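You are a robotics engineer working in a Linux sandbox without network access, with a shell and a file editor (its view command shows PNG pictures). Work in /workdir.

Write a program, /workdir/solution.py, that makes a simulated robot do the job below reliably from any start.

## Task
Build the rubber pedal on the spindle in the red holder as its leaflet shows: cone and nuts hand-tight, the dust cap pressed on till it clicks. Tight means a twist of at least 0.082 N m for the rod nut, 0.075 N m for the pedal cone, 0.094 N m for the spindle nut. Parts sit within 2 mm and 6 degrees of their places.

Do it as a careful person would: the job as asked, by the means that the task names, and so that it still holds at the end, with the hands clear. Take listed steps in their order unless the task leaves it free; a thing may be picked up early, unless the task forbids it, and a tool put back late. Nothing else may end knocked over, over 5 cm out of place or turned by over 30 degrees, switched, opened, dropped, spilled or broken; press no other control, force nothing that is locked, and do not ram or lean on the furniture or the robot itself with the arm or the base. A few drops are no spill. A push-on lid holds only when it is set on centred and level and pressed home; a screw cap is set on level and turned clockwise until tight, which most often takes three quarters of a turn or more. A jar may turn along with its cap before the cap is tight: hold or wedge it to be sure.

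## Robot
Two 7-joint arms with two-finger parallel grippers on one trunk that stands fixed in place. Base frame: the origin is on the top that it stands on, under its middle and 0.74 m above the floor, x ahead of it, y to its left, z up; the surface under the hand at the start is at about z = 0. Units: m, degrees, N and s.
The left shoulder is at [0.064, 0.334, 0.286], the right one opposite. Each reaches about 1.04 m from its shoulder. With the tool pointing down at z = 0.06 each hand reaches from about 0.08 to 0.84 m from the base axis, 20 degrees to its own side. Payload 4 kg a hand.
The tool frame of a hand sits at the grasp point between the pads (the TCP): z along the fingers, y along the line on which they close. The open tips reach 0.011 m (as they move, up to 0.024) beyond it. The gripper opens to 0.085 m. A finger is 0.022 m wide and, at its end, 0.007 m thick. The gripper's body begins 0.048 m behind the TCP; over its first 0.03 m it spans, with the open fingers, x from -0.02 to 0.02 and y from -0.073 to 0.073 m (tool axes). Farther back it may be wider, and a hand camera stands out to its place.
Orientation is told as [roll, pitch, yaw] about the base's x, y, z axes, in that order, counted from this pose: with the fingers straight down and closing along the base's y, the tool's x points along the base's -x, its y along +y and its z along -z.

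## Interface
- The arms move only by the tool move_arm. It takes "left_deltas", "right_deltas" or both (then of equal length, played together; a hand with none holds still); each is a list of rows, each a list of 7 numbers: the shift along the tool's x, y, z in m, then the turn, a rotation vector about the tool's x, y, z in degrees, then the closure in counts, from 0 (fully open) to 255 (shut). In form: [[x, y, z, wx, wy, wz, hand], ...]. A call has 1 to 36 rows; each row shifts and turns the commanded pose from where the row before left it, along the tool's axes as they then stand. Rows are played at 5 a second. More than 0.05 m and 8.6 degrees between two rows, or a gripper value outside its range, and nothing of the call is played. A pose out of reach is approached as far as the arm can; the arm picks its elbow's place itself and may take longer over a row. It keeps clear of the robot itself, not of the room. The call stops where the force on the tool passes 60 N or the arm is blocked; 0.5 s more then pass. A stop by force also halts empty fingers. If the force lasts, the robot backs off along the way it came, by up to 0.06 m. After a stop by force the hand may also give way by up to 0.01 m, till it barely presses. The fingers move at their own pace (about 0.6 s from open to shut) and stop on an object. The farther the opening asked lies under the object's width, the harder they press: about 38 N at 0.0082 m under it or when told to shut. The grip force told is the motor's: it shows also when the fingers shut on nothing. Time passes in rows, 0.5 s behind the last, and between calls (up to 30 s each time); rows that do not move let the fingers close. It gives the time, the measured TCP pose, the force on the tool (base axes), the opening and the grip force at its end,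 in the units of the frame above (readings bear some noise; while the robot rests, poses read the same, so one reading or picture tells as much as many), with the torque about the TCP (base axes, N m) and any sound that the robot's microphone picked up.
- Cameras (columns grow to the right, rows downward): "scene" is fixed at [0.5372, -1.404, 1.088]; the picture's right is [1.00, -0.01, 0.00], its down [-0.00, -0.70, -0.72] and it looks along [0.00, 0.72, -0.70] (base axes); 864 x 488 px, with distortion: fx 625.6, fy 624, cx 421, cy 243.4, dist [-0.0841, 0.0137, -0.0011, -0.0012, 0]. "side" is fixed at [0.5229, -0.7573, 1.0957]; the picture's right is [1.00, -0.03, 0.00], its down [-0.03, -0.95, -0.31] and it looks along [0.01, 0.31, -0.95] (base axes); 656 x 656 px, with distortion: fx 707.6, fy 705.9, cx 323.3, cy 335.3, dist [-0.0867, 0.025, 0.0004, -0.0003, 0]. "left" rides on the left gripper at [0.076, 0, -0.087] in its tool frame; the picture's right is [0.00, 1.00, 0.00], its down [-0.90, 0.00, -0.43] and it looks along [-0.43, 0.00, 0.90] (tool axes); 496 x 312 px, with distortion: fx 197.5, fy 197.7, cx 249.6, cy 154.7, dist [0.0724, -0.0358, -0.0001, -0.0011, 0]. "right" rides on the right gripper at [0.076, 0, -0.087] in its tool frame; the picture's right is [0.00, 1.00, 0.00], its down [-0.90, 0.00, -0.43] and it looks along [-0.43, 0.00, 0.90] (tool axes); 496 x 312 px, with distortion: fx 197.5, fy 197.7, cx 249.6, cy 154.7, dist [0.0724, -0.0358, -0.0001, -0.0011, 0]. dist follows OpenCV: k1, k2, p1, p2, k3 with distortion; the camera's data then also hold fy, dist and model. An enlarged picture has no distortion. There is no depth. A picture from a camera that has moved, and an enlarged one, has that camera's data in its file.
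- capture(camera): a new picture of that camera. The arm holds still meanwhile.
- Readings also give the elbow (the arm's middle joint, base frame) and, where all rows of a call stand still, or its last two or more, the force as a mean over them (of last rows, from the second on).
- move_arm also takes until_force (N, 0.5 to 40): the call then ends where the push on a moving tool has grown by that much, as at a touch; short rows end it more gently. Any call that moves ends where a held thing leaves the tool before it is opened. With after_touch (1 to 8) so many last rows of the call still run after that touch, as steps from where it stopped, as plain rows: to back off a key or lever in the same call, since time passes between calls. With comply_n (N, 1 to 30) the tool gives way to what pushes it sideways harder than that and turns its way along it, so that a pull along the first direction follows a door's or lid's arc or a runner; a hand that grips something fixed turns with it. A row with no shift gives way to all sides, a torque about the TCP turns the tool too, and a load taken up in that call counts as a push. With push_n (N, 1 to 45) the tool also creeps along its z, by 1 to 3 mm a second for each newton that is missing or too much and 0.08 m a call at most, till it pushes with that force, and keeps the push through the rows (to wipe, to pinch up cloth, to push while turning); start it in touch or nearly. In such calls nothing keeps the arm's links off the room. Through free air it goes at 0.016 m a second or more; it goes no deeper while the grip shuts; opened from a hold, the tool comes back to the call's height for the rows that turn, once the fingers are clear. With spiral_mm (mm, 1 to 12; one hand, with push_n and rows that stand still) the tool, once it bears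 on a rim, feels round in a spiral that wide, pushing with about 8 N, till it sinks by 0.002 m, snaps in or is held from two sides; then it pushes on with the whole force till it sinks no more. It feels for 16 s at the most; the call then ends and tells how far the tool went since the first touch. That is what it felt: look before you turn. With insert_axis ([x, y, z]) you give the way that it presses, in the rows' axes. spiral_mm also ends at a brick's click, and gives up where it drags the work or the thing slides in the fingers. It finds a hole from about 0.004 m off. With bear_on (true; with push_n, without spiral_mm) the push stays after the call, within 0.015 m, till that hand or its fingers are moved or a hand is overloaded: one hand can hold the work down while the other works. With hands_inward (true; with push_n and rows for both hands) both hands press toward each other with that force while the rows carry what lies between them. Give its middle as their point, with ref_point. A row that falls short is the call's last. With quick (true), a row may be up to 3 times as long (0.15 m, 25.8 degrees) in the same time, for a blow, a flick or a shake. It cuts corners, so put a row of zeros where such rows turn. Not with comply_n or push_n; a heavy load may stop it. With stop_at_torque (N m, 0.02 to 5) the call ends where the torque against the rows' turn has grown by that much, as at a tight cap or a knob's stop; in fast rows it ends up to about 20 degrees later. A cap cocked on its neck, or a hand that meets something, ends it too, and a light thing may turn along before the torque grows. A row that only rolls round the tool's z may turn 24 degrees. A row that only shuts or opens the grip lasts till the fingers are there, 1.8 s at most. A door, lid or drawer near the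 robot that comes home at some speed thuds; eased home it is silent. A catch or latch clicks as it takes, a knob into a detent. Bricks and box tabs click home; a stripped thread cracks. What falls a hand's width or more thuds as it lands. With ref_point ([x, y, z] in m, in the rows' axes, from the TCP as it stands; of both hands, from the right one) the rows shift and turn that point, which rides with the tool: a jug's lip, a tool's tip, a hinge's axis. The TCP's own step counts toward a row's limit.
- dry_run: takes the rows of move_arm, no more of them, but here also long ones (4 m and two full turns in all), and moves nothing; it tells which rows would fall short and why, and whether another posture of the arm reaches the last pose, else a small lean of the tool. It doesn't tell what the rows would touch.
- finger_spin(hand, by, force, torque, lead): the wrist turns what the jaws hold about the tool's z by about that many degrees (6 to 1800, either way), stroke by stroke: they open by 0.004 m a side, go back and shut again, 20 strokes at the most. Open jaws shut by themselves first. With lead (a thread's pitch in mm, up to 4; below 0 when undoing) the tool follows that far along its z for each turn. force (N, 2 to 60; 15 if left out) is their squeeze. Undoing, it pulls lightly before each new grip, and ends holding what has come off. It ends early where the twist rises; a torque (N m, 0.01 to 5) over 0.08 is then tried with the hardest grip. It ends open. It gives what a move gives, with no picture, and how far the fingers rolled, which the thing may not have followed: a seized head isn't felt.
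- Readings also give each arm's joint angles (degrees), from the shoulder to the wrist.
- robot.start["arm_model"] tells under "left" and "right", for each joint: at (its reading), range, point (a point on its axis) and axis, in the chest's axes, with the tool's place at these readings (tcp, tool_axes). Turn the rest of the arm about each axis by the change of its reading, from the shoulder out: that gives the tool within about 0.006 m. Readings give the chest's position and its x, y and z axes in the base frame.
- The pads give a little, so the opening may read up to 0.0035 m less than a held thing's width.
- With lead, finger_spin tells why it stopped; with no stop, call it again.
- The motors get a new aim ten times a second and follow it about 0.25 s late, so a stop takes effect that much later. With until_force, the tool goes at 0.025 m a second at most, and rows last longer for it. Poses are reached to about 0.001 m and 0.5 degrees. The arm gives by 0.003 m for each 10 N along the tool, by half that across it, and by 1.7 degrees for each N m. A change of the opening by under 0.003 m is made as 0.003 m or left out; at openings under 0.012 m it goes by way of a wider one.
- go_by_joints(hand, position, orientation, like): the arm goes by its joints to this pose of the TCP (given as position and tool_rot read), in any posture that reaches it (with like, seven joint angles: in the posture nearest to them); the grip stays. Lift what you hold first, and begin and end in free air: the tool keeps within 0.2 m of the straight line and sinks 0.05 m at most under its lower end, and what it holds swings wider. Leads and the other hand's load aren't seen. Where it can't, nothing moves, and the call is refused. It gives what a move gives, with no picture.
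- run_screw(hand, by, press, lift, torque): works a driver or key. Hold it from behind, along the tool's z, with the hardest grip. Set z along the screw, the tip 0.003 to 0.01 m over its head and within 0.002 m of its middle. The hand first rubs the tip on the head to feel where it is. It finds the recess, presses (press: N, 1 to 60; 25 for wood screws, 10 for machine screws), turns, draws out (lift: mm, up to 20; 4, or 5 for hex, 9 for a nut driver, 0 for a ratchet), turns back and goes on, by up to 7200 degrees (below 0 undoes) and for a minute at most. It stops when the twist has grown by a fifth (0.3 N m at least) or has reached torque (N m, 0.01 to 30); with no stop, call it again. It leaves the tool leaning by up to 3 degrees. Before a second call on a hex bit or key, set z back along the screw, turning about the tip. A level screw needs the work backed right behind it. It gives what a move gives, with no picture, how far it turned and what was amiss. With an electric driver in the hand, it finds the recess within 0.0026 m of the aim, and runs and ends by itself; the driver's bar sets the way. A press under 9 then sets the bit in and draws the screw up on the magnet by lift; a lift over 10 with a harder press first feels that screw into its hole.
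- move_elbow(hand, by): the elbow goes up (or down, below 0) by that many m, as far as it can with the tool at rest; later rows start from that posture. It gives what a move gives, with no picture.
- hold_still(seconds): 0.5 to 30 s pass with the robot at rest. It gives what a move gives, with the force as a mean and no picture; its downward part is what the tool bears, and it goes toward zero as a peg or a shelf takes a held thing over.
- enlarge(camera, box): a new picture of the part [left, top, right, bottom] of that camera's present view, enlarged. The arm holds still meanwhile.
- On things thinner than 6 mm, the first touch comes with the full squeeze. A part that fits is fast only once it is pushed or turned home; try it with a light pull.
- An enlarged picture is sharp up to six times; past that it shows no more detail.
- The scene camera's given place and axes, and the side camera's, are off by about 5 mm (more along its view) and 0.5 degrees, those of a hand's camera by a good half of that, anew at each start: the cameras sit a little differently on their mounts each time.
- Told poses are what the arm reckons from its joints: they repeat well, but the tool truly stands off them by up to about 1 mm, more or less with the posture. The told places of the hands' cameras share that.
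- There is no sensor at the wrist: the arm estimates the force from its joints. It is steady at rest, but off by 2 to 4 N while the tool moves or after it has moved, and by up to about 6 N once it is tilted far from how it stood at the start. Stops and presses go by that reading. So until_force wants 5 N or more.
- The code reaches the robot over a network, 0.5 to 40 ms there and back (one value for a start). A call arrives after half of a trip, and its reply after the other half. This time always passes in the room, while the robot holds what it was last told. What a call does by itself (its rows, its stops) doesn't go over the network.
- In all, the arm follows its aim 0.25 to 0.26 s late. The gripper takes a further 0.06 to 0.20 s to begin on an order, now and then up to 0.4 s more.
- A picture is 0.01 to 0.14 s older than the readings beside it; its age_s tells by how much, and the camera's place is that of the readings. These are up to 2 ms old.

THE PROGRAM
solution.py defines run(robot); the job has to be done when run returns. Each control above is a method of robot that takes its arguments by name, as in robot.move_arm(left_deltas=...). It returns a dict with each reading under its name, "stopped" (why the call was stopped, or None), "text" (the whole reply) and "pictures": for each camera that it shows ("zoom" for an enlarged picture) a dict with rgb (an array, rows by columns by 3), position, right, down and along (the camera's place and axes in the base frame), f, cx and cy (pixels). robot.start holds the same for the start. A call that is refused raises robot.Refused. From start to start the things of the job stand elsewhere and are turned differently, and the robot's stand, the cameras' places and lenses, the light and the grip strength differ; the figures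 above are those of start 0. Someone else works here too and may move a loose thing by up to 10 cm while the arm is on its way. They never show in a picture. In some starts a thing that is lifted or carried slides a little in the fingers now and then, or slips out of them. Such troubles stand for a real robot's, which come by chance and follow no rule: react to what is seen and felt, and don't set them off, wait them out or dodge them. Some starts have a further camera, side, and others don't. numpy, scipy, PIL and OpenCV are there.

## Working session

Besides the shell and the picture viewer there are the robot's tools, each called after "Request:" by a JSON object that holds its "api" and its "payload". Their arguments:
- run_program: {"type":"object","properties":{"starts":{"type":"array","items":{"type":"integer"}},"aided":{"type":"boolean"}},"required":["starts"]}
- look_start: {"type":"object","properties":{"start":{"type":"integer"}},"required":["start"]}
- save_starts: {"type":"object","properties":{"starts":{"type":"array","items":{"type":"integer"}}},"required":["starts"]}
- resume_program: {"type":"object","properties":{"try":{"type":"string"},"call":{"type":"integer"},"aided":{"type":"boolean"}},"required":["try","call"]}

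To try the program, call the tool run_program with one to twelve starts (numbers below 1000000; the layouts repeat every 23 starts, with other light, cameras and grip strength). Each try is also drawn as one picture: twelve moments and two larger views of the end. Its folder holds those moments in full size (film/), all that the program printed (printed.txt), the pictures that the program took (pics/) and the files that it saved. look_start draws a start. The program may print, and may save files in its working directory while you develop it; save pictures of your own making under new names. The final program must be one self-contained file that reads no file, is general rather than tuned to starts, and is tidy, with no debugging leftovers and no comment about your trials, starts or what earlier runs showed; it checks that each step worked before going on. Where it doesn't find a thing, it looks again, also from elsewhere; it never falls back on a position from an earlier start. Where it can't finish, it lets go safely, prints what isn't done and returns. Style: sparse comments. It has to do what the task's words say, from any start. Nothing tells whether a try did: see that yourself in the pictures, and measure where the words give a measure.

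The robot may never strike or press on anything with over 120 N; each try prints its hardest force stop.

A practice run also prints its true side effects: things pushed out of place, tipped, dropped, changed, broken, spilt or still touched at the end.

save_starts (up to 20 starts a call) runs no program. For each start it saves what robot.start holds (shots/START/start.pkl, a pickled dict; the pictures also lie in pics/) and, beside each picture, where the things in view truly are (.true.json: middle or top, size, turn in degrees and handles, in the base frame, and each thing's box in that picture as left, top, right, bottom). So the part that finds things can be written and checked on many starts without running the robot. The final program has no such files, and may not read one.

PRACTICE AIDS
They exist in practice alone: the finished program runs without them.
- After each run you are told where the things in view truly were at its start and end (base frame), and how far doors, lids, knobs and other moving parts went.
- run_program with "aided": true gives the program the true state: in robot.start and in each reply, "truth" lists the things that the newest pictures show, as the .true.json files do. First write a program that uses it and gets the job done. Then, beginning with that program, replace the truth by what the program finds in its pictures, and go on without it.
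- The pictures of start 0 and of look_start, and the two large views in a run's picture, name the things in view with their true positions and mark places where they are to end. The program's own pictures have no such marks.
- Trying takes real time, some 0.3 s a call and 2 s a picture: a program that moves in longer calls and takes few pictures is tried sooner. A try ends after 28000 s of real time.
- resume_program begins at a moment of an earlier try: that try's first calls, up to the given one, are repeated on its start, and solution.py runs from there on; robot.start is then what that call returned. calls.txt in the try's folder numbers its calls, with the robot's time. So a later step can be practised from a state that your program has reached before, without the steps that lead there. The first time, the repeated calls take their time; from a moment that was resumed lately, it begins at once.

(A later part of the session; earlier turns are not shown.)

```bash
cd /workdir; cat src/a_motion.py src/b_vision.py
```

```text
"""Builds the rubber pedal on the spindle in the red holder, in the order of its leaflet.

Lengths are in mm and angles in degrees. The right hand does the work and finds everything with its own camera.
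A hand's attitude is (heading, tilt, roll): the heading points to the camera's side, the tilt leans the fingers that way.
"""
import contextlib
import itertools

import cv2
import numpy as np
from scipy.optimize import least_squares
from scipy.spatial.transform import Rotation

UP = np.array([0., 0., 1.])
FLIP = np.diag([1., -1., -1.])
UPPER_ARM, FOREARM, WRIST_TO_TCP = 420.8, 314.3, 309.5


class Trouble(Exception):
    """A step went wrong in a way that another try may mend."""


def vec(*values):
    return np.array(values, float)


def lattice(*axes):
    return np.array(list(itertools.product(*axes)), float)


def steps(half, step):
    return np.arange(-int(half / step), int(half / step) + 1) * step


def wrap(angle, period=360.):
    return (angle + period / 2) % period - period / 2


def turn(rotvec):
    return Rotation.from_rotvec(rotvec, degrees=True).as_matrix()


def about_z(angle):
    return turn([0, 0, angle])


def toward(angle):
    return about_z(angle)[:, 0]


def bearing(v):
    return np.degrees(np.arctan2(v[1], v[0]))


def angle_of(R):
    return np.degrees(Rotation.from_matrix(R).magnitude())


def attitude(angles):
    return Rotation.from_euler('ZYX', np.asarray(angles, float) * [1, -1, 1], degrees=True).as_matrix() @ FLIP


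def angles_of(R):
    return Rotation.from_matrix(R @ FLIP).as_euler('ZYX', degrees=True) * [1, -1, 1]


def tip_reach(gap):
    """How far the fingertips stand beyond the TCP at this opening."""
    return np.sqrt(57.5 ** 2 - (gap / 2 - 5.65) ** 2) - 33


def closure(gap):
    return int(round(np.interp(gap, [0, 11.2, 25.3, 52, 85.3], [252, 220, 180, 100, 0])))


class Pose:
    def __init__(self, p, R=np.eye(3)):
        self.p, self.R = np.array(p, float), R

    def __call__(self, points):
        return np.asarray(points, float) @ self.R.T + self.p

    def __matmul__(self, other):
        return Pose(self(other.p), self.R @ other.R)

    def inverse(self):
        return Pose(-self.R.T @ self.p, self.R.T)

    def moved(self, shift):
        return Pose(self.p + shift, self.R)

    def turned(self, rotvec, centre):
        return Pose(centre + turn(rotvec) @ (self.p - centre), turn(rotvec) @ self.R)

    @property
    def yaw(self):
        return bearing(self.R[:, 0])

    @property
    def lean(self):
        return np.degrees(np.arccos(np.clip(self.R[2, 2], -1, 1)))


class Hand:
    def __init__(self, robot, side):
        self.robot, self.side, self.count, self.heard = robot, side, 0, ''
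        self.shoulder = 1000 * (vec(*robot.start['chest position']) + robot.start['arm_model'][side]['point'][1])
        self.read(robot.start)
        self.sync()

    def read(self, reply):
        def get(name):
            return np.array(reply[f'{self.side}_{name}'], float)
        R = Rotation.from_euler('xyz', get('tool_rot'), degrees=True).as_matrix() @ np.diag([-1., 1., -1.])
        self.pose = Pose(1000 * get('position'), R)
        self.joints, self.force, self.elbow = get('joint angles'), get('ft_force'), 1000 * get('elbow')
        self.gap, self.squeeze = 1000 * float(get('finger_gap')), float(get('grasp_force'))
        self.heard += str(reply.get('heard') or '')
        return reply

    def sync(self):
        """Takes the measured pose for the commanded one."""
        self.aim, self.angles = self.pose.p.copy(), angles_of(self.pose.R)
        q = self.joints
        near = bearing(self.aim - self.shoulder) + q[6] + q[4] * np.cos(np.radians(q[5]))
        self.angles[0] = near + wrap(self.angles[0] - near)

    def unwound(self, pose):
        angles = angles_of(pose.R)
        ahead = bearing(pose.p - self.shoulder)
        angles[0] = ahead + wrap(angles[0] - ahead)
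        return angles

    def posture(self, pose):
        """Wrist distance, wrist bend, wrist roll and elbow place with the elbow up."""
        z = pose.R[:, 2]
        wrist = pose.p - WRIST_TO_TCP * z
        span = np.linalg.norm(wrist - self.shoulder)
        out = (wrist - self.shoulder) / span
        side = np.cross(UP, out)
        along = min((span ** 2 + UPPER_ARM ** 2 - FOREARM ** 2) / (2 * span), UPPER_ARM)
        elbow = self.shoulder + along * out + np.sqrt(UPPER_ARM ** 2 - along ** 2) * np.cross(out, side) / np.linalg.norm(side)
        forearm = (wrist - elbow) / np.linalg.norm(wrist - elbow)
        hinge = np.cross(forearm, z)
        bend = np.degrees(np.arctan2(np.linalg.norm(hinge), forearm @ z))
        roll = np.degrees(np.arctan2(np.cross(hinge, pose.R[:, 1]) @ z, -hinge @ pose.R[:, 1]))
        return span, bend, roll, elbow

    def reaches(self, pose, spare=0.):
        span, bend, roll, _ = self.posture(pose)
        return 265 + spare < span < 729 - spare and 12 + spare / 2 < bend < 112 and abs(roll) < 168 - spare / 2

    def rows(self, p, angles, step):
        shift, swing = p - self.aim, angles - self.angles
        n = int(max(1, np.ceil(np.linalg.norm(shift) / step), np.ceil(np.linalg.norm(swing) / 7.5)))
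        rows, R = [], attitude(self.angles)
        for i in range(1, n + 1):
            after = attitude(self.angles + swing * i / n)
            spin = Rotation.from_matrix(R.T @ after).as_rotvec(degrees=True)
            rows.append([*(R.T @ shift / n / 1000).tolist(), *spin.tolist(), self.count])
            R = after
        self.aim, self.angles = np.array(p, float), np.array(angles, float)
        return rows

    def rest(self, n):
        return [[0, 0, 0, 0, 0, 0, self.count]] * n

    def play(self, rows, **options):
        """Plays the rows; returns why they were stopped, if they were."""
        for i in range(0, len(rows), 36):
            reply = self.read(self.robot.move_arm(**{f'{self.side}_deltas': rows[i:i + 36]}, **options))
            if reply['stopped']:
                self.sync()
                return reply['stopped']
        return None

    def off_aim(self):
        return np.linalg.norm(self.pose.p - self.aim) > 2.5 or angle_of(self.pose.R.T @ attitude(self.angles)) > 0.9

    def move(self, *poses, step=35.):
        """Goes through the poses in free air."""
        for _ in range(3):
            stopped = self.play([row for pose in poses for row in self.rows(pose.p, self.unwound(pose), step) + self.rest(1)])
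            if stopped:
                raise Trouble(f'a move was stopped: {stopped}')
            if not self.off_aim():
                return
            self.sync()
            self.raise_elbow(5)
            poses = poses[-1:]
        raise Trouble('a pose is out of reach')

    def settle(self, goal, point=(0, 0, 0), slack=np.diag([0.45, 0.45, 1.2]), tries=5):
        """Brings a point of the tool to its goal. The arm ignores tiny steps, so each one goes by way of a small hop."""
        for attempt in range(tries):
            miss, swing = goal(point) - self.pose(point), wrap(angles_of(goal.R) - angles_of(self.pose.R))
            if np.linalg.norm(np.linalg.solve(slack, miss)) < 1 and np.abs(swing).max() < 0.8:
                return
            gain = 1 / (1 + attempt / 3)
            p, angles = self.aim + gain * (goal.p - self.pose.p), self.angles + gain * swing
            if self.play(self.rows(p + 3 * UP, angles, 20) + self.rest(1) + self.rows(p, angles, 1.5) + self.rest(1)):
                raise Trouble('the hand met something')

    def shift(self, by, step=10., **options):
        return self.play(self.rows(self.aim + by, self.angles, step) + self.rest(not options), **options)

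    def wait(self):
        self.read(self.robot.hold_still(seconds=0.5))

    def raise_elbow(self, sag=25.):
        if self.posture(self.pose)[3][2] - self.elbow[2] > sag:
            self.read(self.robot.move_elbow(hand=self.side, by=0.3))

    def grip(self, gap):
        self.count = closure(gap) if gap > 0 else 255
        self.play(self.rest(1))


# Cameras and edge models. A model is an array of rows: a point on an edge, then the edge's direction.

def circle(radius, z, centre=(0, 0), n=40):
    a = 2 * np.pi * (np.arange(n) + 0.5) / n
    c, s = np.cos(a), np.sin(a)
    return np.c_[centre[0] + radius * c, centre[1] + radius * s, np.full(n, float(z)), -s, c, np.zeros(n)]


def line(a, b, n=8, margin=0.12):
    a, b = vec(*a), vec(*b)
    return np.c_[a + (b - a) * np.linspace(margin, 1 - margin, n)[:, None], np.tile((b - a) / np.linalg.norm(b - a), (n, 1))]


def polygon(corners, z, spacing=1.5):
    sides = zip(corners, np.roll(corners, -1, 0))
    return np.vstack([line([*a, z], [*b, z], int(np.clip(np.linalg.norm(np.subtract(a, b)) / spacing, 2, 16)))
                      for a, b in sides])


def hexagon(flats, z, centre=(0, 0)):
    return polygon([centre + flats / 3 ** 0.5 * toward(a)[:2] for a in range(30, 390, 60)], z, 1.1)


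def oblong(x, y, z, spacing=1.5):
    return polygon([(-x, -y), (x, -y), (x, y), (-x, y)], z, spacing)


def flanks(eye, radius, low, high, centre=(0, 0), n=10):
    """The two outlines of an upright cylinder as seen from eye."""
    away = eye[:2] - centre
    spread = np.degrees(np.arccos(min(1., radius / (np.linalg.norm(away) + 1e-9))))
    if spread < 65:
        return np.zeros((0, 6))
    feet = [centre + radius * toward(bearing(away) + s * spread)[:2] for s in (-1, 1)]
    return np.vstack([line([*f, low], [*f, high], n) for f in feet])


def placed(model, pose):
    return np.c_[pose(model[:, :3]), model[:, 3:] @ pose.R.T]


def sample(image, uv):
    flat = np.asarray(uv, np.float32).reshape(-1, uv.shape[-2], 2)
    out = cv2.remap(image, flat[..., 0], flat[..., 1], cv2.INTER_LINEAR, borderMode=cv2.BORDER_REPLICATE)
    return out.reshape(uv.shape[:-1] + image.shape[2:])


def tone(rgb):
    """The logarithms of the brightness, and of red and of blue over green."""
    r, g, b = np.moveaxis(np.log(rgb + 4.), -1, 0)
    return np.stack([(r + g + b) / 3, r - g, b - g], -1)


def edge_field(image, floor):
    """Edge directions as doubled angles, with a length near 1 wherever the contrast is well over floor."""
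    gx, gy = (cv2.Sobel(image, cv2.CV_32F, *d, scale=1 / 8) for d in ((1, 0), (0, 1)))
    xx, yy, xy = (cv2.transform(product, np.ones((1, 3))) for product in (gx * gx, gy * gy, gx * gy))
    return np.dstack([xx - yy, 2 * xy]) / (xx + yy + floor ** 2)[..., None]


class View:
    """An undistorted picture with its camera's pose (x right, y down, z along)."""

    def __init__(self, picture, correction):
        self.rgb, self.f, self.centre = picture['rgb'], picture['f'], vec(picture['cx'], picture['cy'])
        self.image = cv2.GaussianBlur(self.rgb.astype(np.float32), (0, 0), 0.8)
        self.size = vec(*self.rgb.shape[1::-1])
        u, _, vt = np.linalg.svd(np.c_[picture['right'], picture['down'], picture['along']])
        self.told = Pose(1000 * vec(*picture['position']), u @ vt)
        self.camera, self.fields = self.told @ correction, {}

    def project(self, points):
        d = (points - self.camera.p) @ self.camera.R
        return d[..., :2] / np.maximum(d[..., 2:], 1.) * self.f + self.centre

    def on_level(self, uv, z):
        x = (np.asarray(uv, float) - self.centre) / self.f
        ray = np.concatenate([x, np.ones_like(x[..., :1])], -1) @ self.camera.R.T
        return self.camera.p + ray * (z - self.camera.p[2]) / np.minimum(ray[..., 2:], -1e-3)

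    def inside(self, uv, border=3):
        return np.all((uv > border) & (uv < self.size - 1 - border), -1)

    def tones(self, points):
        return tone(sample(self.image, self.project(points)))

    def trace(self, model):
        uv = self.project(model[..., :3])
        along = self.project(model[..., :3] + 0.1 * model[..., 3:]) - uv
        return uv, along / (np.linalg.norm(along, axis=-1, keepdims=True) + 1e-9)

    def edges(self, model, reach):
        """The picture's edge next to each model point, the normals, and weights by contrast."""
        uv, along = self.trace(model)
        normal = along[:, ::-1] * [1, -1]
        k = np.arange(-reach - 1.5, reach + 1.6, 0.5)
        across = uv[:, None] + normal[:, None] * k[:, None]
        profile = sum(sample(self.image, across + s * along[:, None]) for s in (-1.5, 0, 1.5)) / 3
        slope, k = np.linalg.norm(profile[:, 4:] - profile[:, :-4], axis=2) / 2, k[2:-2]
        peak = (slope[:, 1:-1] >= slope[:, 2:]) & (slope[:, 1:-1] > slope[:, :-2])
        merit = peak * np.sqrt(slope[:, 1:-1]) * np.exp(-0.75 * (k[1:-1] / reach) ** 2)
        i, j = np.arange(len(uv)), merit.argmax(1) + 1
        a, b, c = slope[i, j - 1], slope[i, j], slope[i, j + 1]
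        offset = k[j] + 0.5 * np.clip(0.5 * (a - c) / np.minimum(a - 2 * b + c, -1e-6), -1, 1)
        weight = peak.any(1) * np.clip((b - 2) / 5, 0, 1) * self.inside(uv)
        return uv + normal * offset[:, None], normal, weight

    def agreement(self, models, blur=1.):
        """How well each of a stack of models lies on edges of the picture, 1 at best."""
        if blur not in self.fields:
            self.fields[blur] = edge_field(cv2.GaussianBlur(self.image, (0, 0), blur), 3. / (1 + blur / 2))
        uv, along = self.trace(models)
        doubled = np.stack([along[..., 1] ** 2 - along[..., 0] ** 2, -2 * along[..., 0] * along[..., 1]], -1)
        return ((sample(self.fields[blur], uv) * doubled).sum(-1) * self.inside(uv)).mean(-1)

    def top_down(self, frame, half, pixel):
        """The picture redrawn on the frame's level: the image, its mask and the place of each pixel."""
        x, y = np.meshgrid(*(steps(h, pixel) for h in half))
        places = frame(np.dstack([x, y, 0 * x]))
        uv = self.project(places)
        shrink = pixel * self.f / np.linalg.norm(self.camera.p - frame.p)
        image = cv2.GaussianBlur(self.image, (0, 0), shrink / 2) if shrink > 1.3 else self.image
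        return sample(image, uv), self.inside(uv, 1), places

    def matches(self, model, frame, half, pixel, yaws, count=1):
        """The poses near the frame at which the top of the model lies best on edges, each with its score."""
        top = model[model[:, 2] == model[0, 2]]
        n = int(np.ceil(np.linalg.norm(top[:, :2], axis=1).max() / pixel))
        image, mask, places = self.top_down(frame.moved(top[0, 2] * UP), np.add(half, n * pixel), pixel)
        field = np.float32(edge_field(cv2.GaussianBlur(image, (0, 0), 0.6), 2.5) * mask[..., None])
        scores = []
        for yaw in yaws:
            m = placed(top, Pose([0, 0, 0], about_z(yaw)))
            stencil = np.zeros((2 * n + 1, 2 * n + 1, 2), np.float32)
            cell = np.round(m[:, :2] / pixel).astype(int) + n
            np.add.at(stencil, (cell[:, 1], cell[:, 0]), np.c_[m[:, 4] ** 2 - m[:, 3] ** 2, -2 * m[:, 3] * m[:, 4]])
            scores.append(cv2.matchTemplate(field, stencil, cv2.TM_CCORR) / len(m))
        best, turns = np.max(scores, 0), np.argmax(scores, 0)
        peaks = sorted(zip(*np.nonzero((best == cv2.dilate(best, np.ones((n, n)))) & (best >= min(0.15, best.max())))), key=lambda i: -best[i])
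        return [(Pose(places[i + n, j + n] - top[0, 2] * UP, frame.R @ about_z(yaws[turns[i, j]])), float(best[i, j]))
                for i, j in peaks[:count]]


def fit_edges(views, models_at, spread, reaches=(6, 4, 2.5, 2)):
    """Finds the x, zero to start with and of the given spread, that lays models_at(x) on the views' edges.

    Returns x and the share of model points that lie on an edge.
    """
    spread = np.asarray(spread, float)
    x = np.zeros(len(spread))

    def misses(at, found):
        return np.concatenate([((v.project(m[:, :3]) - f[0]) * f[1]).sum(1) for v, m, f in zip(views, models_at(at), found)])

    for reach in reaches:
        found = [v.edges(m, reach) for v, m in zip(views, models_at(x))]
        contrast = np.concatenate([f[2] for f in found])
        r = misses(x, found)
        J = np.stack([(misses(x + 1e-3 * d, found) - r) / 1e-3 for d in np.eye(len(x))], 1)
        dx = np.zeros(len(x))
        for i in range(8):
            scale = max(reach * 0.7 ** i, 0.35 * reach)
            w = 0.3 * contrast / (1 + ((r + J @ dx) / scale) ** 2) ** 2
            dx = -np.linalg.solve(J.T @ (J * w[:, None]) + np.diag(spread ** -2.), J.T @ (w * r) + x / spread ** 2)
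        x = x + dx
    return x, float(np.mean((contrast > 0.25) & (np.abs(misses(x, found)) < 1.2)))


def fit_pose(views, outline, start, spread, pivot=(0, 0, 0), reaches=(6, 4, 2.5, 2), axes=np.eye(3)):
    """Refines a pose. outline(eye) gives the model; spread limits the shifts along and turns about the axes."""
    models = [outline(start.inverse()(v.camera.p)) for v in views]
    centre = start(pivot)

    def pose_at(x):
        return start.turned(axes @ x[3:], centre).moved(axes @ x[:3])

    x, share = fit_edges(views, lambda at: [placed(m, pose_at(at)) for m in models], np.maximum(spread, 1e-3), reaches)
    return pose_at(x), share


class Camera:
    """The camera on a hand."""

    def __init__(self, hand):
        self.hand, self.lens = hand, hand.robot.start['pictures'][hand.side]
        self.correction = Pose([0, 0, 0])
        self.told = hand.pose.inverse() @ View(self.lens, self.correction).told

    @property
    def mount(self):
        return self.told @ self.correction

    def pixel(self, tool, points):
        d = (tool @ self.mount).inverse()(points)
        x = d[..., :2] / np.maximum(d[..., 2:], 1.)
        r2 = np.minimum((x * x).sum(-1, keepdims=True), 2.)
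        k = self.lens['dist']
        return x * (1 + k[0] * r2 + k[1] * r2 ** 2) * self.lens['f'] + [self.lens['cx'], self.lens['cy']]

    def look(self, points, margin=0., zoom=6.):
        """An enlarged picture that holds the points with a margin round them."""
        points = np.atleast_2d(points)
        size = vec(*self.lens['rgb'].shape[1::-1])
        uv = self.pixel(self.hand.pose, points)
        extra = margin * self.lens['f'] / np.linalg.norm(self.hand.pose(self.mount.p) - points.mean(0))
        half = size / 2 * np.clip(((np.ptp(uv, axis=0) + 2 * extra) / size).max(), 1 / zoom, 1)
        middle = np.clip((uv.min(0) + uv.max(0)) / 2, half, size - half)
        return View(self.enlarged(middle, half), self.correction)

    def enlarged(self, middle, half):
        return self.hand.robot.enlarge(camera=self.hand.side, box=np.r_[middle - half, middle + half].tolist())['pictures']['zoom']

    def panorama(self, f=620.):
        """All that the camera sees ahead of the fingers, pieced together from six enlarged pictures."""
        size, centre = vec(*self.lens['rgb'].shape[1::-1]), f * vec(1.04, 0.73)
        canvas = np.zeros((int(0.8 * f), int(2.08 * f), 3), np.uint8)
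        for middle in itertools.product((0.21, 0.79, 0.5), (0.41, 0.16)):
            tile = self.enlarged(size * middle, size * 0.16)
            scale = f / tile['f']
            shift = centre - scale * vec(tile['cx'], tile['cy'])
            cv2.warpAffine(tile['rgb'], np.c_[scale * np.eye(2), shift], canvas.shape[1::-1], canvas, borderMode=cv2.BORDER_TRANSPARENT)
        return View({**tile, 'rgb': canvas, 'f': f, 'cx': centre[0], 'cy': centre[1]}, self.correction)

    def tool_for(self, eye, angles):
        R = attitude(angles)
        return Pose(eye - R @ self.mount.p, R)
```

```bash
cd /workdir; cat src/c_space.py src/d_parts.py
```

```text
# Room for the hand. The hand is a cloud of points, the things round it are rounded boxes.

def box_points(xs, ys, zs, spacing):
    axes = [np.linspace(a, b, int(np.ceil(abs(b - a) / spacing)) + 1) for a, b in (xs, ys, zs)]
    grid = np.stack(np.meshgrid(*axes, indexing='ij'), -1)
    shell = np.ones(grid.shape[:3], bool)
    shell[1:-1, 1:-1, 1:-1] = False
    return grid[shell]


BODY = np.vstack([box_points((-20, 20), (-24, 24), (-60, -60), 6),
                  box_points((68, 102), (-13, 13), (-115, -82), 12),
                  box_points((42, 82), (-50, 50), (-170, -126), 20),
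                  box_points((-58, -34), (-18, 18), (-125, -84), 13),
                  *(circle(r, z, n=16)[:, :3] for r, z in ((36, -76), (39, -95), (40, -120), (46, -150), (46, -190),
                                                          (46, -240), (55, -290)))])


def finger_points(gap):
    tip, points = tip_reach(gap), []
    for back in (0, 3, 7, 12, 17, 22, 27, 32, 37, 43, 50, 57):
        wide = np.interp(back, [20, 22, 37, 43], [11, 13.5, 13.5, 19.5])
        outer = np.interp(back, [15, 17, 37, 46], [7.5, 14, 14, 31])
        points.append(box_points((-wide, wide), (gap / 2, gap / 2 + outer), (tip - back, tip - back), 5.6 + back / 10))
    elbow = np.interp(gap, [0, 85], [63, 74])
    points = np.vstack(points + [box_points((-10, 10), (40, elbow), (-92, -52), 20)])
    return np.vstack([points, points * [1, -1, 1]])


def solids(pose, *shapes):
    """Rows for Space. A shape is (x, y, half length, half width, rounding, low, high) in the frame of pose."""
    return [[*pose([x, y, (low + high) / 2]), *pose.R.ravel(), a, b, (high - low) / 2, r] for x, y, a, b, r, low, high in shapes]


def distances(points, rows):
    """From each solid to each point, below zero inside."""
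    local = np.abs((points - rows[:, None, :3]) @ rows[:, 3:12].reshape(-1, 3, 3)) - rows[:, None, 12:15]
    side = np.hypot(*np.maximum(local[..., :2], 0).transpose(2, 0, 1)) + np.minimum(local[..., :2].max(2), 0) - rows[:, 15:]
    end = local[..., 2]
    return np.hypot(np.maximum(side, 0), np.maximum(end, 0)) + np.minimum(np.maximum(side, end), 0)


class Space:
    """Tells where the hand, at some opening and perhaps with a load, is clear of the solids and the bench."""

    def __init__(self, hand, rows, gap, load=np.zeros((0, 3))):
        self.hand, self.rows, self.cloud = hand, np.reshape(rows, (-1, 16)), np.vstack([finger_points(gap), BODY, load])
        self.extent = np.linalg.norm(self.rows[:, 12:15], axis=1) + self.rows[:, 15]

    def clearance(self, tool, enough=25.):
        points = tool(self.cloud)
        outside = np.maximum(points.min(0) - self.rows[:, :3], self.rows[:, :3] - points.max(0))
        near = self.rows[np.linalg.norm(np.maximum(outside, 0), axis=1) < self.extent + enough]
        forearm = np.linspace(tool([0, 0, -WRIST_TO_TCP]), self.hand.posture(tool)[3], 4)
        return min(distances(points, near).min(initial=enough), distances(forearm, self.rows).min() - 55)

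    def lowest(self, tool):
        return tool(self.cloud)[:, 2].min()

    def between(self, a, b):
        first, last = self.hand.unwound(a), self.hand.unwound(b)
        n = int(np.ceil((np.linalg.norm(b.p - a.p) + 2 * np.linalg.norm(last - first)) / 12)) + 1
        return [Pose(a.p + (b.p - a.p) * s, attitude(first + (last - first) * s)) for s in np.linspace(0, 1, n + 1)[1:]]

    def passable(self, path, want):
        """Whether the way is in reach and keeps its distance, which near its ends may be as small as it is there."""
        ends = [(end, min(self.clearance(end), self.lowest(end)) - 1) for end in (path[0], path[-1])]
        poses = [pose for a, b in zip(path, path[1:]) for pose in self.between(a, b)]
        spans = [self.hand.posture(end)[0] for end, _ in ends]
        if not all(self.hand.reaches(pose, min(0, 728 - max(spans))) for pose in poses):
            return False
        for pose in poses[3::4] + poses:
            need = min(want, *(room + 0.15 * np.linalg.norm((pose.p - end.p)[:2]) for end, room in ends))
            if min(self.clearance(pose), self.lowest(pose)) < need:
                return False
        return True

    def raised(self, pose, level, angles=None):
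        """The pose with its lowest point lifted to level, drawn in toward the shoulder as far as the reach asks."""
        pose = Pose(pose.p, pose.R if angles is None else attitude(angles))
        pose = pose.moved(UP * max(0., level - self.lowest(pose)))
        inward = -toward(bearing(pose([0, 0, -WRIST_TO_TCP]) - self.hand.shoulder))
        for _ in range(40):
            if self.hand.posture(pose)[0] < 725:
                break
            pose = pose.moved(4 * inward)
        return pose

    def way(self, start, goal, floor):
        """The poses of a free way, which crosses the bench no lower than floor."""
        apart = goal.p - start.p
        for want in (18, 9):
            if min(self.lowest(start), self.lowest(goal)) > floor or np.linalg.norm(apart[:2]) < 25:
                if self.passable([start, goal], want):
                    return [goal]
            for sideways, level in itertools.product((0, -90, 90, -180, 180), (floor, 165, 215, 290)):
                a, b = self.raised(start, level), self.raised(goal, level)
                angles = (self.hand.unwound(a) + self.hand.unwound(b)) / 2
                middle = Pose((a.p + b.p) / 2 + sideways * toward(bearing(apart) + 90), attitude(angles))
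                path = [start, a, self.raised(middle, level), b, goal]
                if self.passable(path, want):
                    return path[1:]
        raise Trouble('there is no free way for the hand')


# The parts. Each has its origin in the middle of its underside.

ROD, SPINDLE_TOP, ROD_TOP = 29., 139.5, 83.
BOLTS = np.array([(x, y, 11.3) for x in (-49., 49.) for y in (-27., 27.)])
BOLT_HEADS = np.vstack([hexagon(9.85, bolt[2], bolt[:2]) for bolt in BOLTS])
HOLDER_SHAPES = [(0, 0, 57, 35, 0, 0, 11.5), (0, 0, 13, 13, 0, 0, 30), (0, 0, 0, 0, 4, 0, SPINDLE_TOP),
                 *((x, 0, 6, 19, 0, 0, 37) for x in (-ROD, ROD)),
                 *((x, y, 6, 2.5, 0, 0, 47) for x in (-ROD, ROD) for y in (-16.5, 16.5))]
PLATE = polygon([side * (vec(ROD, 0) + 13.2 * toward(a)[:2]) for side in (1, -1) for a in range(-90, 91, 30)], 3, 2.)


def foot(top, eye):
    """The lower edge of the sides under an anticlockwise top edge, where they face the eye."""
    sight = eye - top[:, :3]
    facing = sight[:, 0] * top[:, 4] - sight[:, 1] * top[:, 3] > 0.2 * np.abs(sight[:, 2])
    return top[facing] * [1, 1, 0, 1, 1, 1]


def uprights(corners, height, eye, n=12):
    """The upright edges of a box that the eye sees."""
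    corners = np.array(corners, float)
    along, sight = np.roll(corners, -1, 0) - corners, eye - np.c_[corners, np.full(len(corners), height)]
    along /= np.linalg.norm(along, axis=1, keepdims=True)
    facing = sight[:, 0] * along[:, 1] - sight[:, 1] * along[:, 0] > 0.1 * np.abs(sight[:, 2])
    seen = corners[facing | np.roll(facing, 1)]
    return np.vstack([np.zeros((0, 6))] + [line([*c, 0], [*c, height], n, 0.05) for c in seen])


def round_outline(height, radius, *inner):
    def outline(eye):
        top = circle(radius, height, n=48)
        steep = np.linalg.norm(eye[:2]) < 0.15 * (eye[2] - height) + radius
        sides = [] if steep or height < 5 else [flanks(eye, radius, 0, height, n=int(height / 2.5))]
        return np.vstack([top, *(circle(r, height, n=28) for r in inner), foot(top, eye), *sides])
    return outline


def nut_outline(flats, hole, height):
    return lambda eye: np.vstack([hexagon(flats, height), circle(hole, height, n=20), foot(hexagon(flats, height), eye)])


def tip_outline(radius, flat, height, centre=(0, 0)):
    """The chamfered end of the spindle or of a rod."""
    def outline(eye):
        rim = circle(radius, height - radius + flat, centre, 32)
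        far = (rim[:, :2] - centre) @ (eye[:2] - centre) < 0.2 * radius * (eye[2] - height)
        return np.vstack([circle(flat, height, centre, 24), rim[far]])
    return outline


def cap_outline(eye):
    shoulder = circle(14.7, 27.3, n=48)
    return np.vstack([circle(13.6, 29.85, n=64), shoulder[shoulder[:, :2] @ eye[:2] > 5 * eye[2]]])


def inner_plate_outline(eye):
    return np.vstack([PLATE, circle(4.65, 3, n=24)])


def outer_plate_outline(eye):
    return np.vstack([PLATE, circle(9.15, 3, n=32), circle(3.3, 3, (-ROD, 0), 16), circle(3.3, 3, (ROD, 0), 16)])


def block_top_outline(eye):
    half = [(-12, -12.3), (13, -12.3), (13, -8), (6, -8)]
    return polygon(half + [(x, -y) for x, y in half[::-1]], 66, 1.2)


def block_outline(eye):
    corners = [(-12, -12.3), (13, -12.3), (13, 12.3), (-12, 12.3)]
    return np.vstack([block_top_outline(eye), circle(3.35, 66, n=24), uprights(corners, 66, eye),
                      foot(polygon(corners, 66, 2.), eye)])


def reflector_outline(eye):
    corners = [(-1.65, -7.25), (1.65, -7.25), (1.65, 7.25), (-1.65, 7.25)]
    top = polygon(corners, 50.3, 0.9)
    return np.vstack([top, uprights(corners, 50.3, eye), foot(top, eye)])


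def rods_outline(eye):
    return np.vstack([ROD_END(eye - [x, 0, 0]) + [x, 0, 0, 0, 0, 0] for x in (-ROD, ROD)])


SPINDLE, ROD_END = tip_outline(4, 2.6, SPINDLE_TOP), tip_outline(3, 1.7, ROD_TOP)


class Kind:
    """What the parts of one name have in common.

    face: points on its top, and tone: their tone less the bench's. rest: the height of the underside as the part is
    laid out. period: the turn after which it looks the same, 0 if round. holds: each a heading in its frame, the width
    across it there, and how awkward that is. pinch: the height where the pads bear. depth: how far they reach below that.
    """

    def __init__(self, name, outline, shapes, face, tone, rest, period, holds, pinch, depth):
        self.name, self.outline, self.shapes, self.face, self.tone = name, outline, shapes, face[:, :3], tone
        self.rest, self.period, self.holds, self.pinch, self.depth = rest, period, holds, pinch, depth
        self.height = max(shape[6] for shape in shapes)
        self.hull = np.vstack([circle(r + 1e-3, z, (x + i * a, y + j * b), 8 if r else 1)[:, :3]
                               for x, y, a, b, r, low, high in shapes for z in np.linspace(low, high, 2 + int((high - low) / 12))
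                               for i in np.linspace(-1, 1, 1 + int(np.ceil(a / 5))) for j in np.linspace(-1, 1, 1 + int(np.ceil(b / 5)))])


def round_kind(name, radius, height, inner, tone, rest, pinch, depth, outline=None):
    return Kind(name, outline or round_outline(height, radius, *inner), [(0, 0, 0, 0, radius, 0, height)],
                circle((radius + inner[-1]) / 2, height), tone, rest, 0, [(a, 2 * radius, 0) for a in range(0, 360, 15)], pinch, depth)


def nut_kind(name, flats, hole, height, tone):
    holds = [(a, flats, 0) if a % 60 == 30 else (a, 1.13 * flats, 30) for a in range(0, 360, 15)]
    return Kind(name, nut_outline(flats, hole, height), [(0, 0, 0, 0, flats / 3 ** 0.5, 0, height)],
                circle((flats / 2 + hole) / 2 + 0.2, height), tone, 0, 60, holds, height / 2 + 1, height / 2 - 1)


STEEL, BLACK = (0.35, 0.23, 0.12), (-0.55, 0.2, 0.16)
SEAL = round_kind('dust seal', 12, 4, [6.1, 7], (0.07, 0.85, -0.52), 19, 2, 4.5)
RACE = round_kind('ball race', 10.3, 3.2, [6.5], (0.18, 0.38, -0.19), 19, 2, 4.5)
WASHER = round_kind('brass washer', 8.7, 2, [4.7], (0, 0.47, -0.7), 19, 1, 2.5)
BARREL = round_kind('barrel', 8.3, 66, [5.75], STEEL, 0, 56, 12)
CUP = round_kind('race cup', 12.6, 11, [11.6], (-0.27, 0.68, -0.34), 0, 8, 3.5)
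CONE = round_kind('cone', 9.4, 13.5, [4.6], BLACK, 0, 9, 4)
CAP = round_kind('dust cap', 14.7, 32, [0], STEEL, 0, 21, 7, cap_outline)
ROD_NUT = nut_kind('rod nut', 11.7, 3.35, 8, STEEL)
SPINDLE_NUT = nut_kind('spindle nut', 13, 4.75, 6.9, BLACK)
INNER_PLATE = Kind('inner plate', inner_plate_outline,
                   [(0, 0, ROD, 0, 13.2, 0, 3), (-ROD, 0, 0, 0, 3, 0, ROD_TOP), (ROD, 0, 0, 0, 3, 0, ROD_TOP)],
                   oblong(20, 9, 3, 5), STEEL, 3.7, 180, [(90, 64, 0), (270, 64, 0)], 71, 12)
OUTER_PLATE = Kind('outer plate', outer_plate_outline, [(0, 0, ROD, 0, 13.2, 0, 3)],
                   oblong(20, 11, 3, 5), STEEL, 12, 180, [(0, 26.4, 0), (180, 26.4, 0)], 1.5, 4.5)
BLOCK = Kind('tread block', block_outline, [(0.5, 0, 12.5, 12, 0, 0, 66)],
             oblong(4.7, 9, 66, 3), BLACK, 0, 360, [(0, 24, 0), (180, 24, 0)], 56, 12)
REFLECTOR = Kind('reflector', reflector_outline, [(0, 0, 1.7, 7.3, 0, 0, 50.5)], oblong(0.5, 6, 50.3), (0.24, 0.63, -0.58),
                 5, 180, [(0, 14.7, 0), (180, 14.7, 0), (90, 3.4, 40), (270, 3.4, 40)], 45, 7)
KIT = {SEAL: 1, RACE: 2, INNER_PLATE: 1, BARREL: 1, BLOCK: 2, REFLECTOR: 2, OUTER_PLATE: 1, ROD_NUT: 2, CUP: 1, CONE: 1,
       WASHER: 1, SPINDLE_NUT: 1, CAP: 1}
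PEG = [(0, 0, 0, 0, 32, -19, -10), (0, 0, 0, 0, 4, -10, 5)]
SUPPORTS = {SEAL: PEG, RACE: PEG, WASHER: PEG, REFLECTOR: [(0, 0, 26, 19, 0, -5, 17)],
            OUTER_PLATE: [(x, 0, 4, 22, 0, -12, -0.5) for x in (-15.7, 15.7)]}


class Part:
    def __init__(self, kind):
        self.kind, self.pose, self.seat, self.support = kind, None, None, []
        self.lost, self.fitted = True, False

    def lay(self, pose):
        """Notes where the part lies loose. Its stand, if it is on one, stays there once the part is taken."""
        self.pose, self.lost = pose, False
        if pose.p[2] > self.kind.rest - 3:
            self.support = solids(pose, *SUPPORTS.get(self.kind, ()))

    @property
    def top(self):
        return self.pose([0, 0, self.kind.height])

    def solids(self):
        return [] if self.lost else solids(self.pose, *self.kind.shapes)
```

```bash
cd /workdir; cat src/e_bench.py src/f_finding.py
```

```text
def search(view, outline, starts, shifts, blur):
    """The best of the poses under any of the shifts, and how well it lies on the picture's edges."""
    found = []
    for start in starts:
        model = placed(outline(start.inverse()(view.camera.p)), start)
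        scores = view.agreement(model + np.pad(shifts, ((0, 0), (0, 3)))[:, None], blur)
        found.append((start.moved(shifts[scores.argmax()]), float(scores.max())))
    return max(found, key=lambda f: f[1])


def spot(view, outline, start, half, spread, turns=(0,)):
    """Finds a thing that stands within half of where it is expected; returns its pose and the share of it on edges."""
    pixel = np.linalg.norm(view.camera.p - start.p) / view.f
    step = max(2 * pixel, half / 16)
    starts = [Pose(start.p, start.R @ about_z(angle)) for angle in turns]
    pose, _ = search(view, outline, starts, lattice(steps(half, step), steps(half, step), [0]), 0.7 * step / pixel)
    return fit_pose([view], outline, pose, spread, reaches=(4, 3, 2.5, 2))


class Bench:
    """Knows what stands where, and takes the hand round it."""

    def __init__(self, robot):
        self.robot, self.hand = robot, Hand(robot, 'right')
        self.camera = Camera(self.hand)
        self.parts = [Part(kind) for kind, count in KIT.items() for _ in range(count)]
        self.scenery = {}
        self.holder = self.held = self.grip = None

    def obstacles(self, without=()):
        rows = [row for group in [*self.scenery.values(), *(part.support for part in self.parts)] for row in group]
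        return rows + [row for part in self.parts if part is not self.held and part not in without for row in part.solids()]

    def hidden(self, points, eye, without=()):
        """Which of the points lie behind something as seen from the eye."""
        sight = (eye - points) / np.linalg.norm(eye - points, axis=1, keepdims=True)
        rays = points[:, None] + sight[:, None] * np.arange(2, min(260, np.linalg.norm(eye - points[0])), 2.5)[:, None]
        rows = np.array(self.obstacles(without))
        rows = rows[distances(rays.mean(0), rows).min(1) < np.linalg.norm(np.ptp(points, axis=0)) + 3]
        return (distances(rays.reshape(-1, 3), rows) < 0).any(0).reshape(len(points), -1).any(1)

    def visible(self, outline, pose, without):
        """The outline of a thing near pose, less what other things hide of it."""
        def trimmed(eye):
            model = outline(eye)
            shown = ~self.hidden(pose(model[:, :3]), pose(eye), without)
            return model[shown] if shown.sum() > 11 else model
        return trimmed

    def space(self):
        load = self.grip(self.held.kind.hull) if self.held else np.zeros((0, 3))
        return Space(self.hand, self.obstacles(), self.hand.gap, load)

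    def travel(self, goal, floor=105.):
        self.hand.move(*self.space().way(self.hand.pose, goal, floor), step=22 if self.held else 40)
        self.hand.raise_elbow()

    def overlook(self, point, distance, heading=None, aside=(0, 0, 0), without=()):
        """Brings the camera as nearly over the point as the reach and the room allow."""
        space, ahead = self.space(), bearing(point - self.hand.shoulder)
        heading = ahead if heading is None else ahead + wrap(heading - ahead)
        options = sorted(itertools.product((0, 40, 80, 130, 200), (0, 45, -45), (0, 40, 80, 130), (0, 15, 30, 45), steps(150, 30)),
                         key=lambda o: o[0] + abs(o[1]) / 9 + o[2] + o[3] + abs(ahead + o[4] - heading) / 3)
        for back, way, higher, tilt, side in options:
            eye = point + aside + (distance + higher) * UP - back * toward(ahead + way)
            tool = self.camera.tool_for(eye, [ahead + side, tilt, 0])
            if self.hand.reaches(tool, 6) and self.sees(tool, point) and min(space.clearance(tool), space.lowest(tool) - 50) > 19:
                if not self.hidden(point[None] + 5 * UP, eye, without)[0]:
                    return self.travel(tool)
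        raise Trouble('a place cannot be looked at')

    def sees(self, tool, points, border=0.12):
        u, v = (self.camera.pixel(tool, points) / self.camera.lens['rgb'].shape[1::-1]).T
        return np.all((np.abs(u - 0.5) < 0.47 - border) & (border < v) & (v < 0.64 - border))

    def park_left_hand(self):
        left = Hand(self.robot, 'left')
        out = toward(bearing(left.pose.p - left.shoulder))
        left.play(left.rows(left.shoulder * [1, 1, 0] + 200 * out + 500 * UP, left.angles, 40))

    def find_holder(self):
        """Looks over the bench for a red thing with the holder's four bolts."""
        for ahead, out in ((-10, 500), (20, 450), (-40, 450), (0, 620)):
            eye = self.hand.shoulder * [1, 1, 0] + out * toward(ahead) + 480 * UP
            self.hand.move(self.camera.tool_for(eye, [ahead, 15 + (out > 600) * 25, 0]))
            self.hand.raise_elbow()
            below = Pose(eye * [1, 1, 0] + 90 * toward(ahead))
            image, mask, places = self.camera.look(self.hand.pose([0, 0, 300]), 1000).top_down(below, (400, 400), 2.)
            r, g, b = image.transpose(2, 0, 1)
            red = cv2.morphologyEx(np.uint8(mask & (r > 1.5 * g) & (g < 1.35 * b) & (r > 40)), cv2.MORPH_CLOSE, np.ones((5, 5)))
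            count, labels = cv2.connectedComponents(red)
            middles = [places[labels == k].mean(0) for k in range(1, count) if 900 < (labels == k).sum() < 3500]
            found = [self.camera.look(m, 90).matches(BOLT_HEADS, Pose(m), (25, 25), 0.8, steps(90, 2))[0] for m in middles]
            pose, score = max(found, key=lambda f: f[1], default=(None, 0))
            if score > 0.6:
                outward = pose.R[:, 1] @ (pose.p - self.hand.shoulder) > 0
                self.holder = Pose(pose.p, pose.R @ about_z(0 if outward else 180))
                self.scenery['holder'] = solids(self.holder, *HOLDER_SHAPES)
                return
        raise Trouble('the red holder was not found')

    def calibrate(self):
        """Finds how the camera sits on the hand, and where the holder is, from views all round the holder."""
        sightings, mounts, ahead = [], [], bearing(self.holder.p - self.hand.shoulder)
        for side, tilt, out, z in ((-110, 0, 30, 265), (-100, 30, 0, 300), (-50, 0, 60, 265), (-10, 30, -40, 300),
                                   (0, 0, 0, 290), (50, 0, 50, 265), (70, 25, 0, 320), (100, 0, 30, 290)):
            tool = self.camera.tool_for(self.holder.p + out * toward(ahead + side) + z * UP, [ahead + side, tilt, 0])
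            if not self.hand.reaches(tool) or self.space().clearance(tool) < 12:
                continue
            self.travel(tool)
            view = self.camera.look(self.holder(BOLTS), 14)
            mounts.append(self.hand.pose.inverse() @ view.told)
            pose, _ = view.matches(BOLT_HEADS, self.holder, (14, 14), 0.5, steps(3, 1.5))[0]
            pose, share = fit_pose([view], lambda eye: BOLT_HEADS, pose, [2, 2, 4, 2, 2, 2], BOLTS.mean(0))
            if share < 0.6:
                continue
            sightings += [(view, bolt, view.project(pose(bolt))) for bolt in BOLTS]
            foot = Pose(pose.p, self.holder.R)
            view = self.camera.look(foot(SPINDLE_TOP * UP), 11)
            pose, share = spot(view, SPINDLE, foot, 4, [1, 1, 1, 0, 0, 0])
            if share > 0.5:
                sightings.append((view, SPINDLE_TOP * UP, view.project(pose(SPINDLE_TOP * UP))))
        if len(sightings) < 16:
            raise Trouble('the holder was not seen well enough')

        def unknowns(x):
            return Pose(x[:3], turn(x[3:6])), Pose(self.holder.p + x[6:9], about_z(self.holder.yaw + x[9]))

        def misses(x):
            correction, holder = unknowns(x)
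            out = []
            for view, point, pixel in sightings:
                view.camera = view.told @ correction
                out.append((view.project(holder(point)) - pixel) / view.f * np.linalg.norm(holder(point) - view.camera.p))
            return np.r_[np.ravel(out) / 0.25, x / [3, 3, 3, 0.4, 0.4, 0.4, 10, 10, 0.3, 3]]

        self.camera.told = Pose(np.mean([m.p for m in mounts], 0), Rotation.from_matrix([m.R for m in mounts]).mean().as_matrix())
        self.camera.correction, self.holder = unknowns(least_squares(misses, np.zeros(10), loss='soft_l1').x)
        self.scenery['holder'] = solids(self.holder, *HOLDER_SHAPES)


# The leaflet is an A3 board that leans back by 30 degrees; its frame is in the middle of its lower edge.

SLOPE = Pose([0, 0, 3], turn([-30, 0, 0]))


def leaflet_rim(margin):
    x, z = 210 + margin, -margin
    return SLOPE(np.vstack([line((-x, 0, z), (x, 0, z), 30, 0.02), *(line((s * x, 0, 0), (s * x, 0, 150), 10, 0.05) for s in (-1, 1))])[:, :3])


def leaflet_solids(pose):
    back = [(0, 150 - y, 211, y, 0, 0, 258 - 3.46 * y) for y in (15, 30, 45, 60, 72)]
    return solids(pose @ SLOPE, (0, 2, 211, 4, 0, -2, 298)) + solids(pose, *back)


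STATIONS = [(200, -40, 15, 20), (40, -80, 15, 10), (80, -160, 90, 10), (80, 0, 90, 20), (-280, -120, 60, 10),
            (-320, 70, 45, 20), (-340, 30, 0, 10)]


class Finder(Bench):
    """Finds the leaflet and the loose parts."""

    def __init__(self, robot):
        super().__init__(robot)
        self.green, self.rejected = None, []

    def greenness(self, view, points):
        return np.exp(-0.5 * (((view.tones(points) - self.green)[..., 1:] / 0.09) ** 2).sum(-1))

    def likeness(self, view, kind, pose):
        off = np.maximum(np.median(view.tones(pose(kind.face)), 0) - self.green, [-9, -9, -0.7]) - kind.tone
        return np.exp(-0.5 * ((off / [0.5, 0.13, 0.2]) ** 2).sum())

    def find_leaflet(self, views):
        ring = self.holder(np.vstack([circle(radius, 0)[:, :3] for radius in (80, 100, 120)]))
        self.green = np.median(np.vstack([view.tones(ring)[view.inside(view.project(ring))] for view in views]), 0)
        best = vec(0, 180, 0)
        for half, step in (((150, 100, 30), (15, 10, 3)), ((16, 12, 4), (2, 2, 1))):
            options = best + lattice(*map(steps, half, step))
            poses = [self.holder @ Pose([u, v, 0], about_z(yaw)) for u, v, yaw in options]
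            inner, outer = (np.array([pose(rim) for pose in poses]) for rim in (leaflet_rim(-step[1]), leaflet_rim(step[1])))
            scores = sum(((self.greenness(view, outer) - self.greenness(view, inner))
                          * view.inside(view.project(inner)) * view.inside(view.project(outer))).mean(1) for view in views)
            best = options[scores.argmax()]
        log('leaflet', best, scores.max())
        if scores.max() < 0.5:
            raise Trouble('the leaflet was not found')
        leaflet = poses[scores.argmax()]
        self.scenery['leaflet'] = leaflet_solids(leaflet) + solids(leaflet, (0, 400, 900, 200, 0, 0, 1200))

    def merit(self, views, kind, pose):
        """Refines the pose in each view that shows it; returns the best, and how sure the best two are of the part."""
        found = []
        for view in views:
            if view.inside(view.project(pose(kind.face)), 8).all() and not self.hidden(pose(kind.face[:1]), view.camera.p, self.parts).any():
                seen, share = fit_pose([view], kind.outline, pose, [1, 1, 0.1, 0, 0, 3 * bool(kind.period)], reaches=(3, 2))
                model = placed(kind.outline(seen.inverse()(view.camera.p)), seen)
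                found.append((seen, view.agreement(model, 0.5) * self.likeness(view, kind, seen)))
        found = sorted(found, key=lambda f: -f[1])[:2] or [(pose, 0.)]
        return found[0][0], 0.7 * found[0][1] + 0.3 * found[-1][1] * (0.8 if len(found) == 1 else 1)

    def candidates(self, views, kind, rest):
        """The places in the panoramas that look like the part, the likeliest first."""
        model = kind.outline(400 * UP)
        size = np.linalg.norm(model[:, :2], axis=1).max()
        pixel = np.clip(size / 20, 0.6, 1.5)
        yaws = np.arange(0, kind.period or 1, min(12, 130 * pixel / size))
        found = []
        for view in views:
            near, far = view.on_level(view.size * [[0.5, 1], [0.5, 0]], model[0, 2])
            frame = Pose((near + far) / 2 * [1, 1, 0] + (self.holder.p[2] + rest) * UP, about_z(bearing(far - near)))
            peaks = view.matches(model, frame, (np.linalg.norm(far - near) / 2, 380), pixel, yaws, 60)
            peaks = [(pose, score * self.likeness(view, kind, pose)) for pose, score in peaks]
            peaks = [peak for peak in peaks if peak[1] > 0.1 and not self.hidden(peak[0](kind.face[:1]), view.camera.p, self.parts).any()]
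            found += [self.merit(views, kind, pose) for pose, _ in sorted(peaks, key=lambda peak: -peak[1])[:5]]
        return sorted(found, key=lambda f: -f[1])

    def survey(self, shift=(0, 0, 0)):
        """Panoramas of the whole bench, from stations in the holder's frame: x, y, heading and tilt."""
        views = []
        self.hand.grip(85)
        for x, y, heading, tilt in STATIONS:
            tool = self.camera.tool_for(self.holder(vec(x, y, 420) + shift), [self.holder.yaw + heading, tilt, 0])
            if self.hand.reaches(tool) and self.space().clearance(tool) > 20:
                self.travel(tool)
                views.append(self.camera.panorama())
        return views

    def missing(self):
        return [part for part in self.parts if part.lost]

    def gather(self, views):
        """Lays the lost parts where the views show them, the surest first. One that was seen before may be off its stand."""
        wanted = {(part.kind, rest) for part in self.missing()
                  for rest in (part.kind.rest, 0 if part.pose and part.kind in SUPPORTS else part.kind.rest)}
        found = [(kind, pose, merit - max(0, np.linalg.norm(pose.p - self.holder.p) - 330) / 1000)
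                 for kind, rest in wanted for pose, merit in self.candidates(views, kind, rest)]
        for kind, pose, merit in sorted(found, key=lambda f: -f[2]):
            parts = [part for part in self.missing() if part.kind is kind]
            if parts and merit > 0.3 and self.vacant(kind, pose):
                log('found', kind.name, pose.p, pose.yaw, merit)
                parts[0].lay(pose)

    def vacant(self, kind, pose):
        footprints = np.array(self.scenery['holder'] + [row for part in self.parts for row in part.solids()])
        footprints[:, 14] = 200
        return distances(pose(kind.face), footprints).min() > 0 and not any(
            kind is other and np.linalg.norm(pose.p - place.p) < 5 and abs(wrap(pose.yaw - place.yaw, kind.period or 1)) < 6
            for other, place in self.rejected)

    def take_stock(self):
        for shift in ((0, 0, 0), (-50, -40, -50), (40, -30, -30)):
            views = self.survey(shift)
            if 'leaflet' not in self.scenery:
                self.find_leaflet(views)
            self.gather(views)
            if not self.missing():
                return
        raise Trouble('not found: ' + ', '.join(part.kind.name for part in self.missing()))

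    def find_again(self, part):
        """Looks for a part that is not where it was: first round that place, then all over the bench."""
        place, views = part.pose.p * [1, 1, 0], []
        out = toward(bearing(place - self.hand.shoulder))
        self.hand.grip(85)
        for ahead in (-60, 0, 60):
            with contextlib.suppress(Trouble):
                self.overlook(place + ahead * out + 70 * UP, 300, aside=-70 * out, without=self.parts)
                views.append(self.camera.panorama())
        self.gather(views)
        if part.lost:
            self.take_stock()
```

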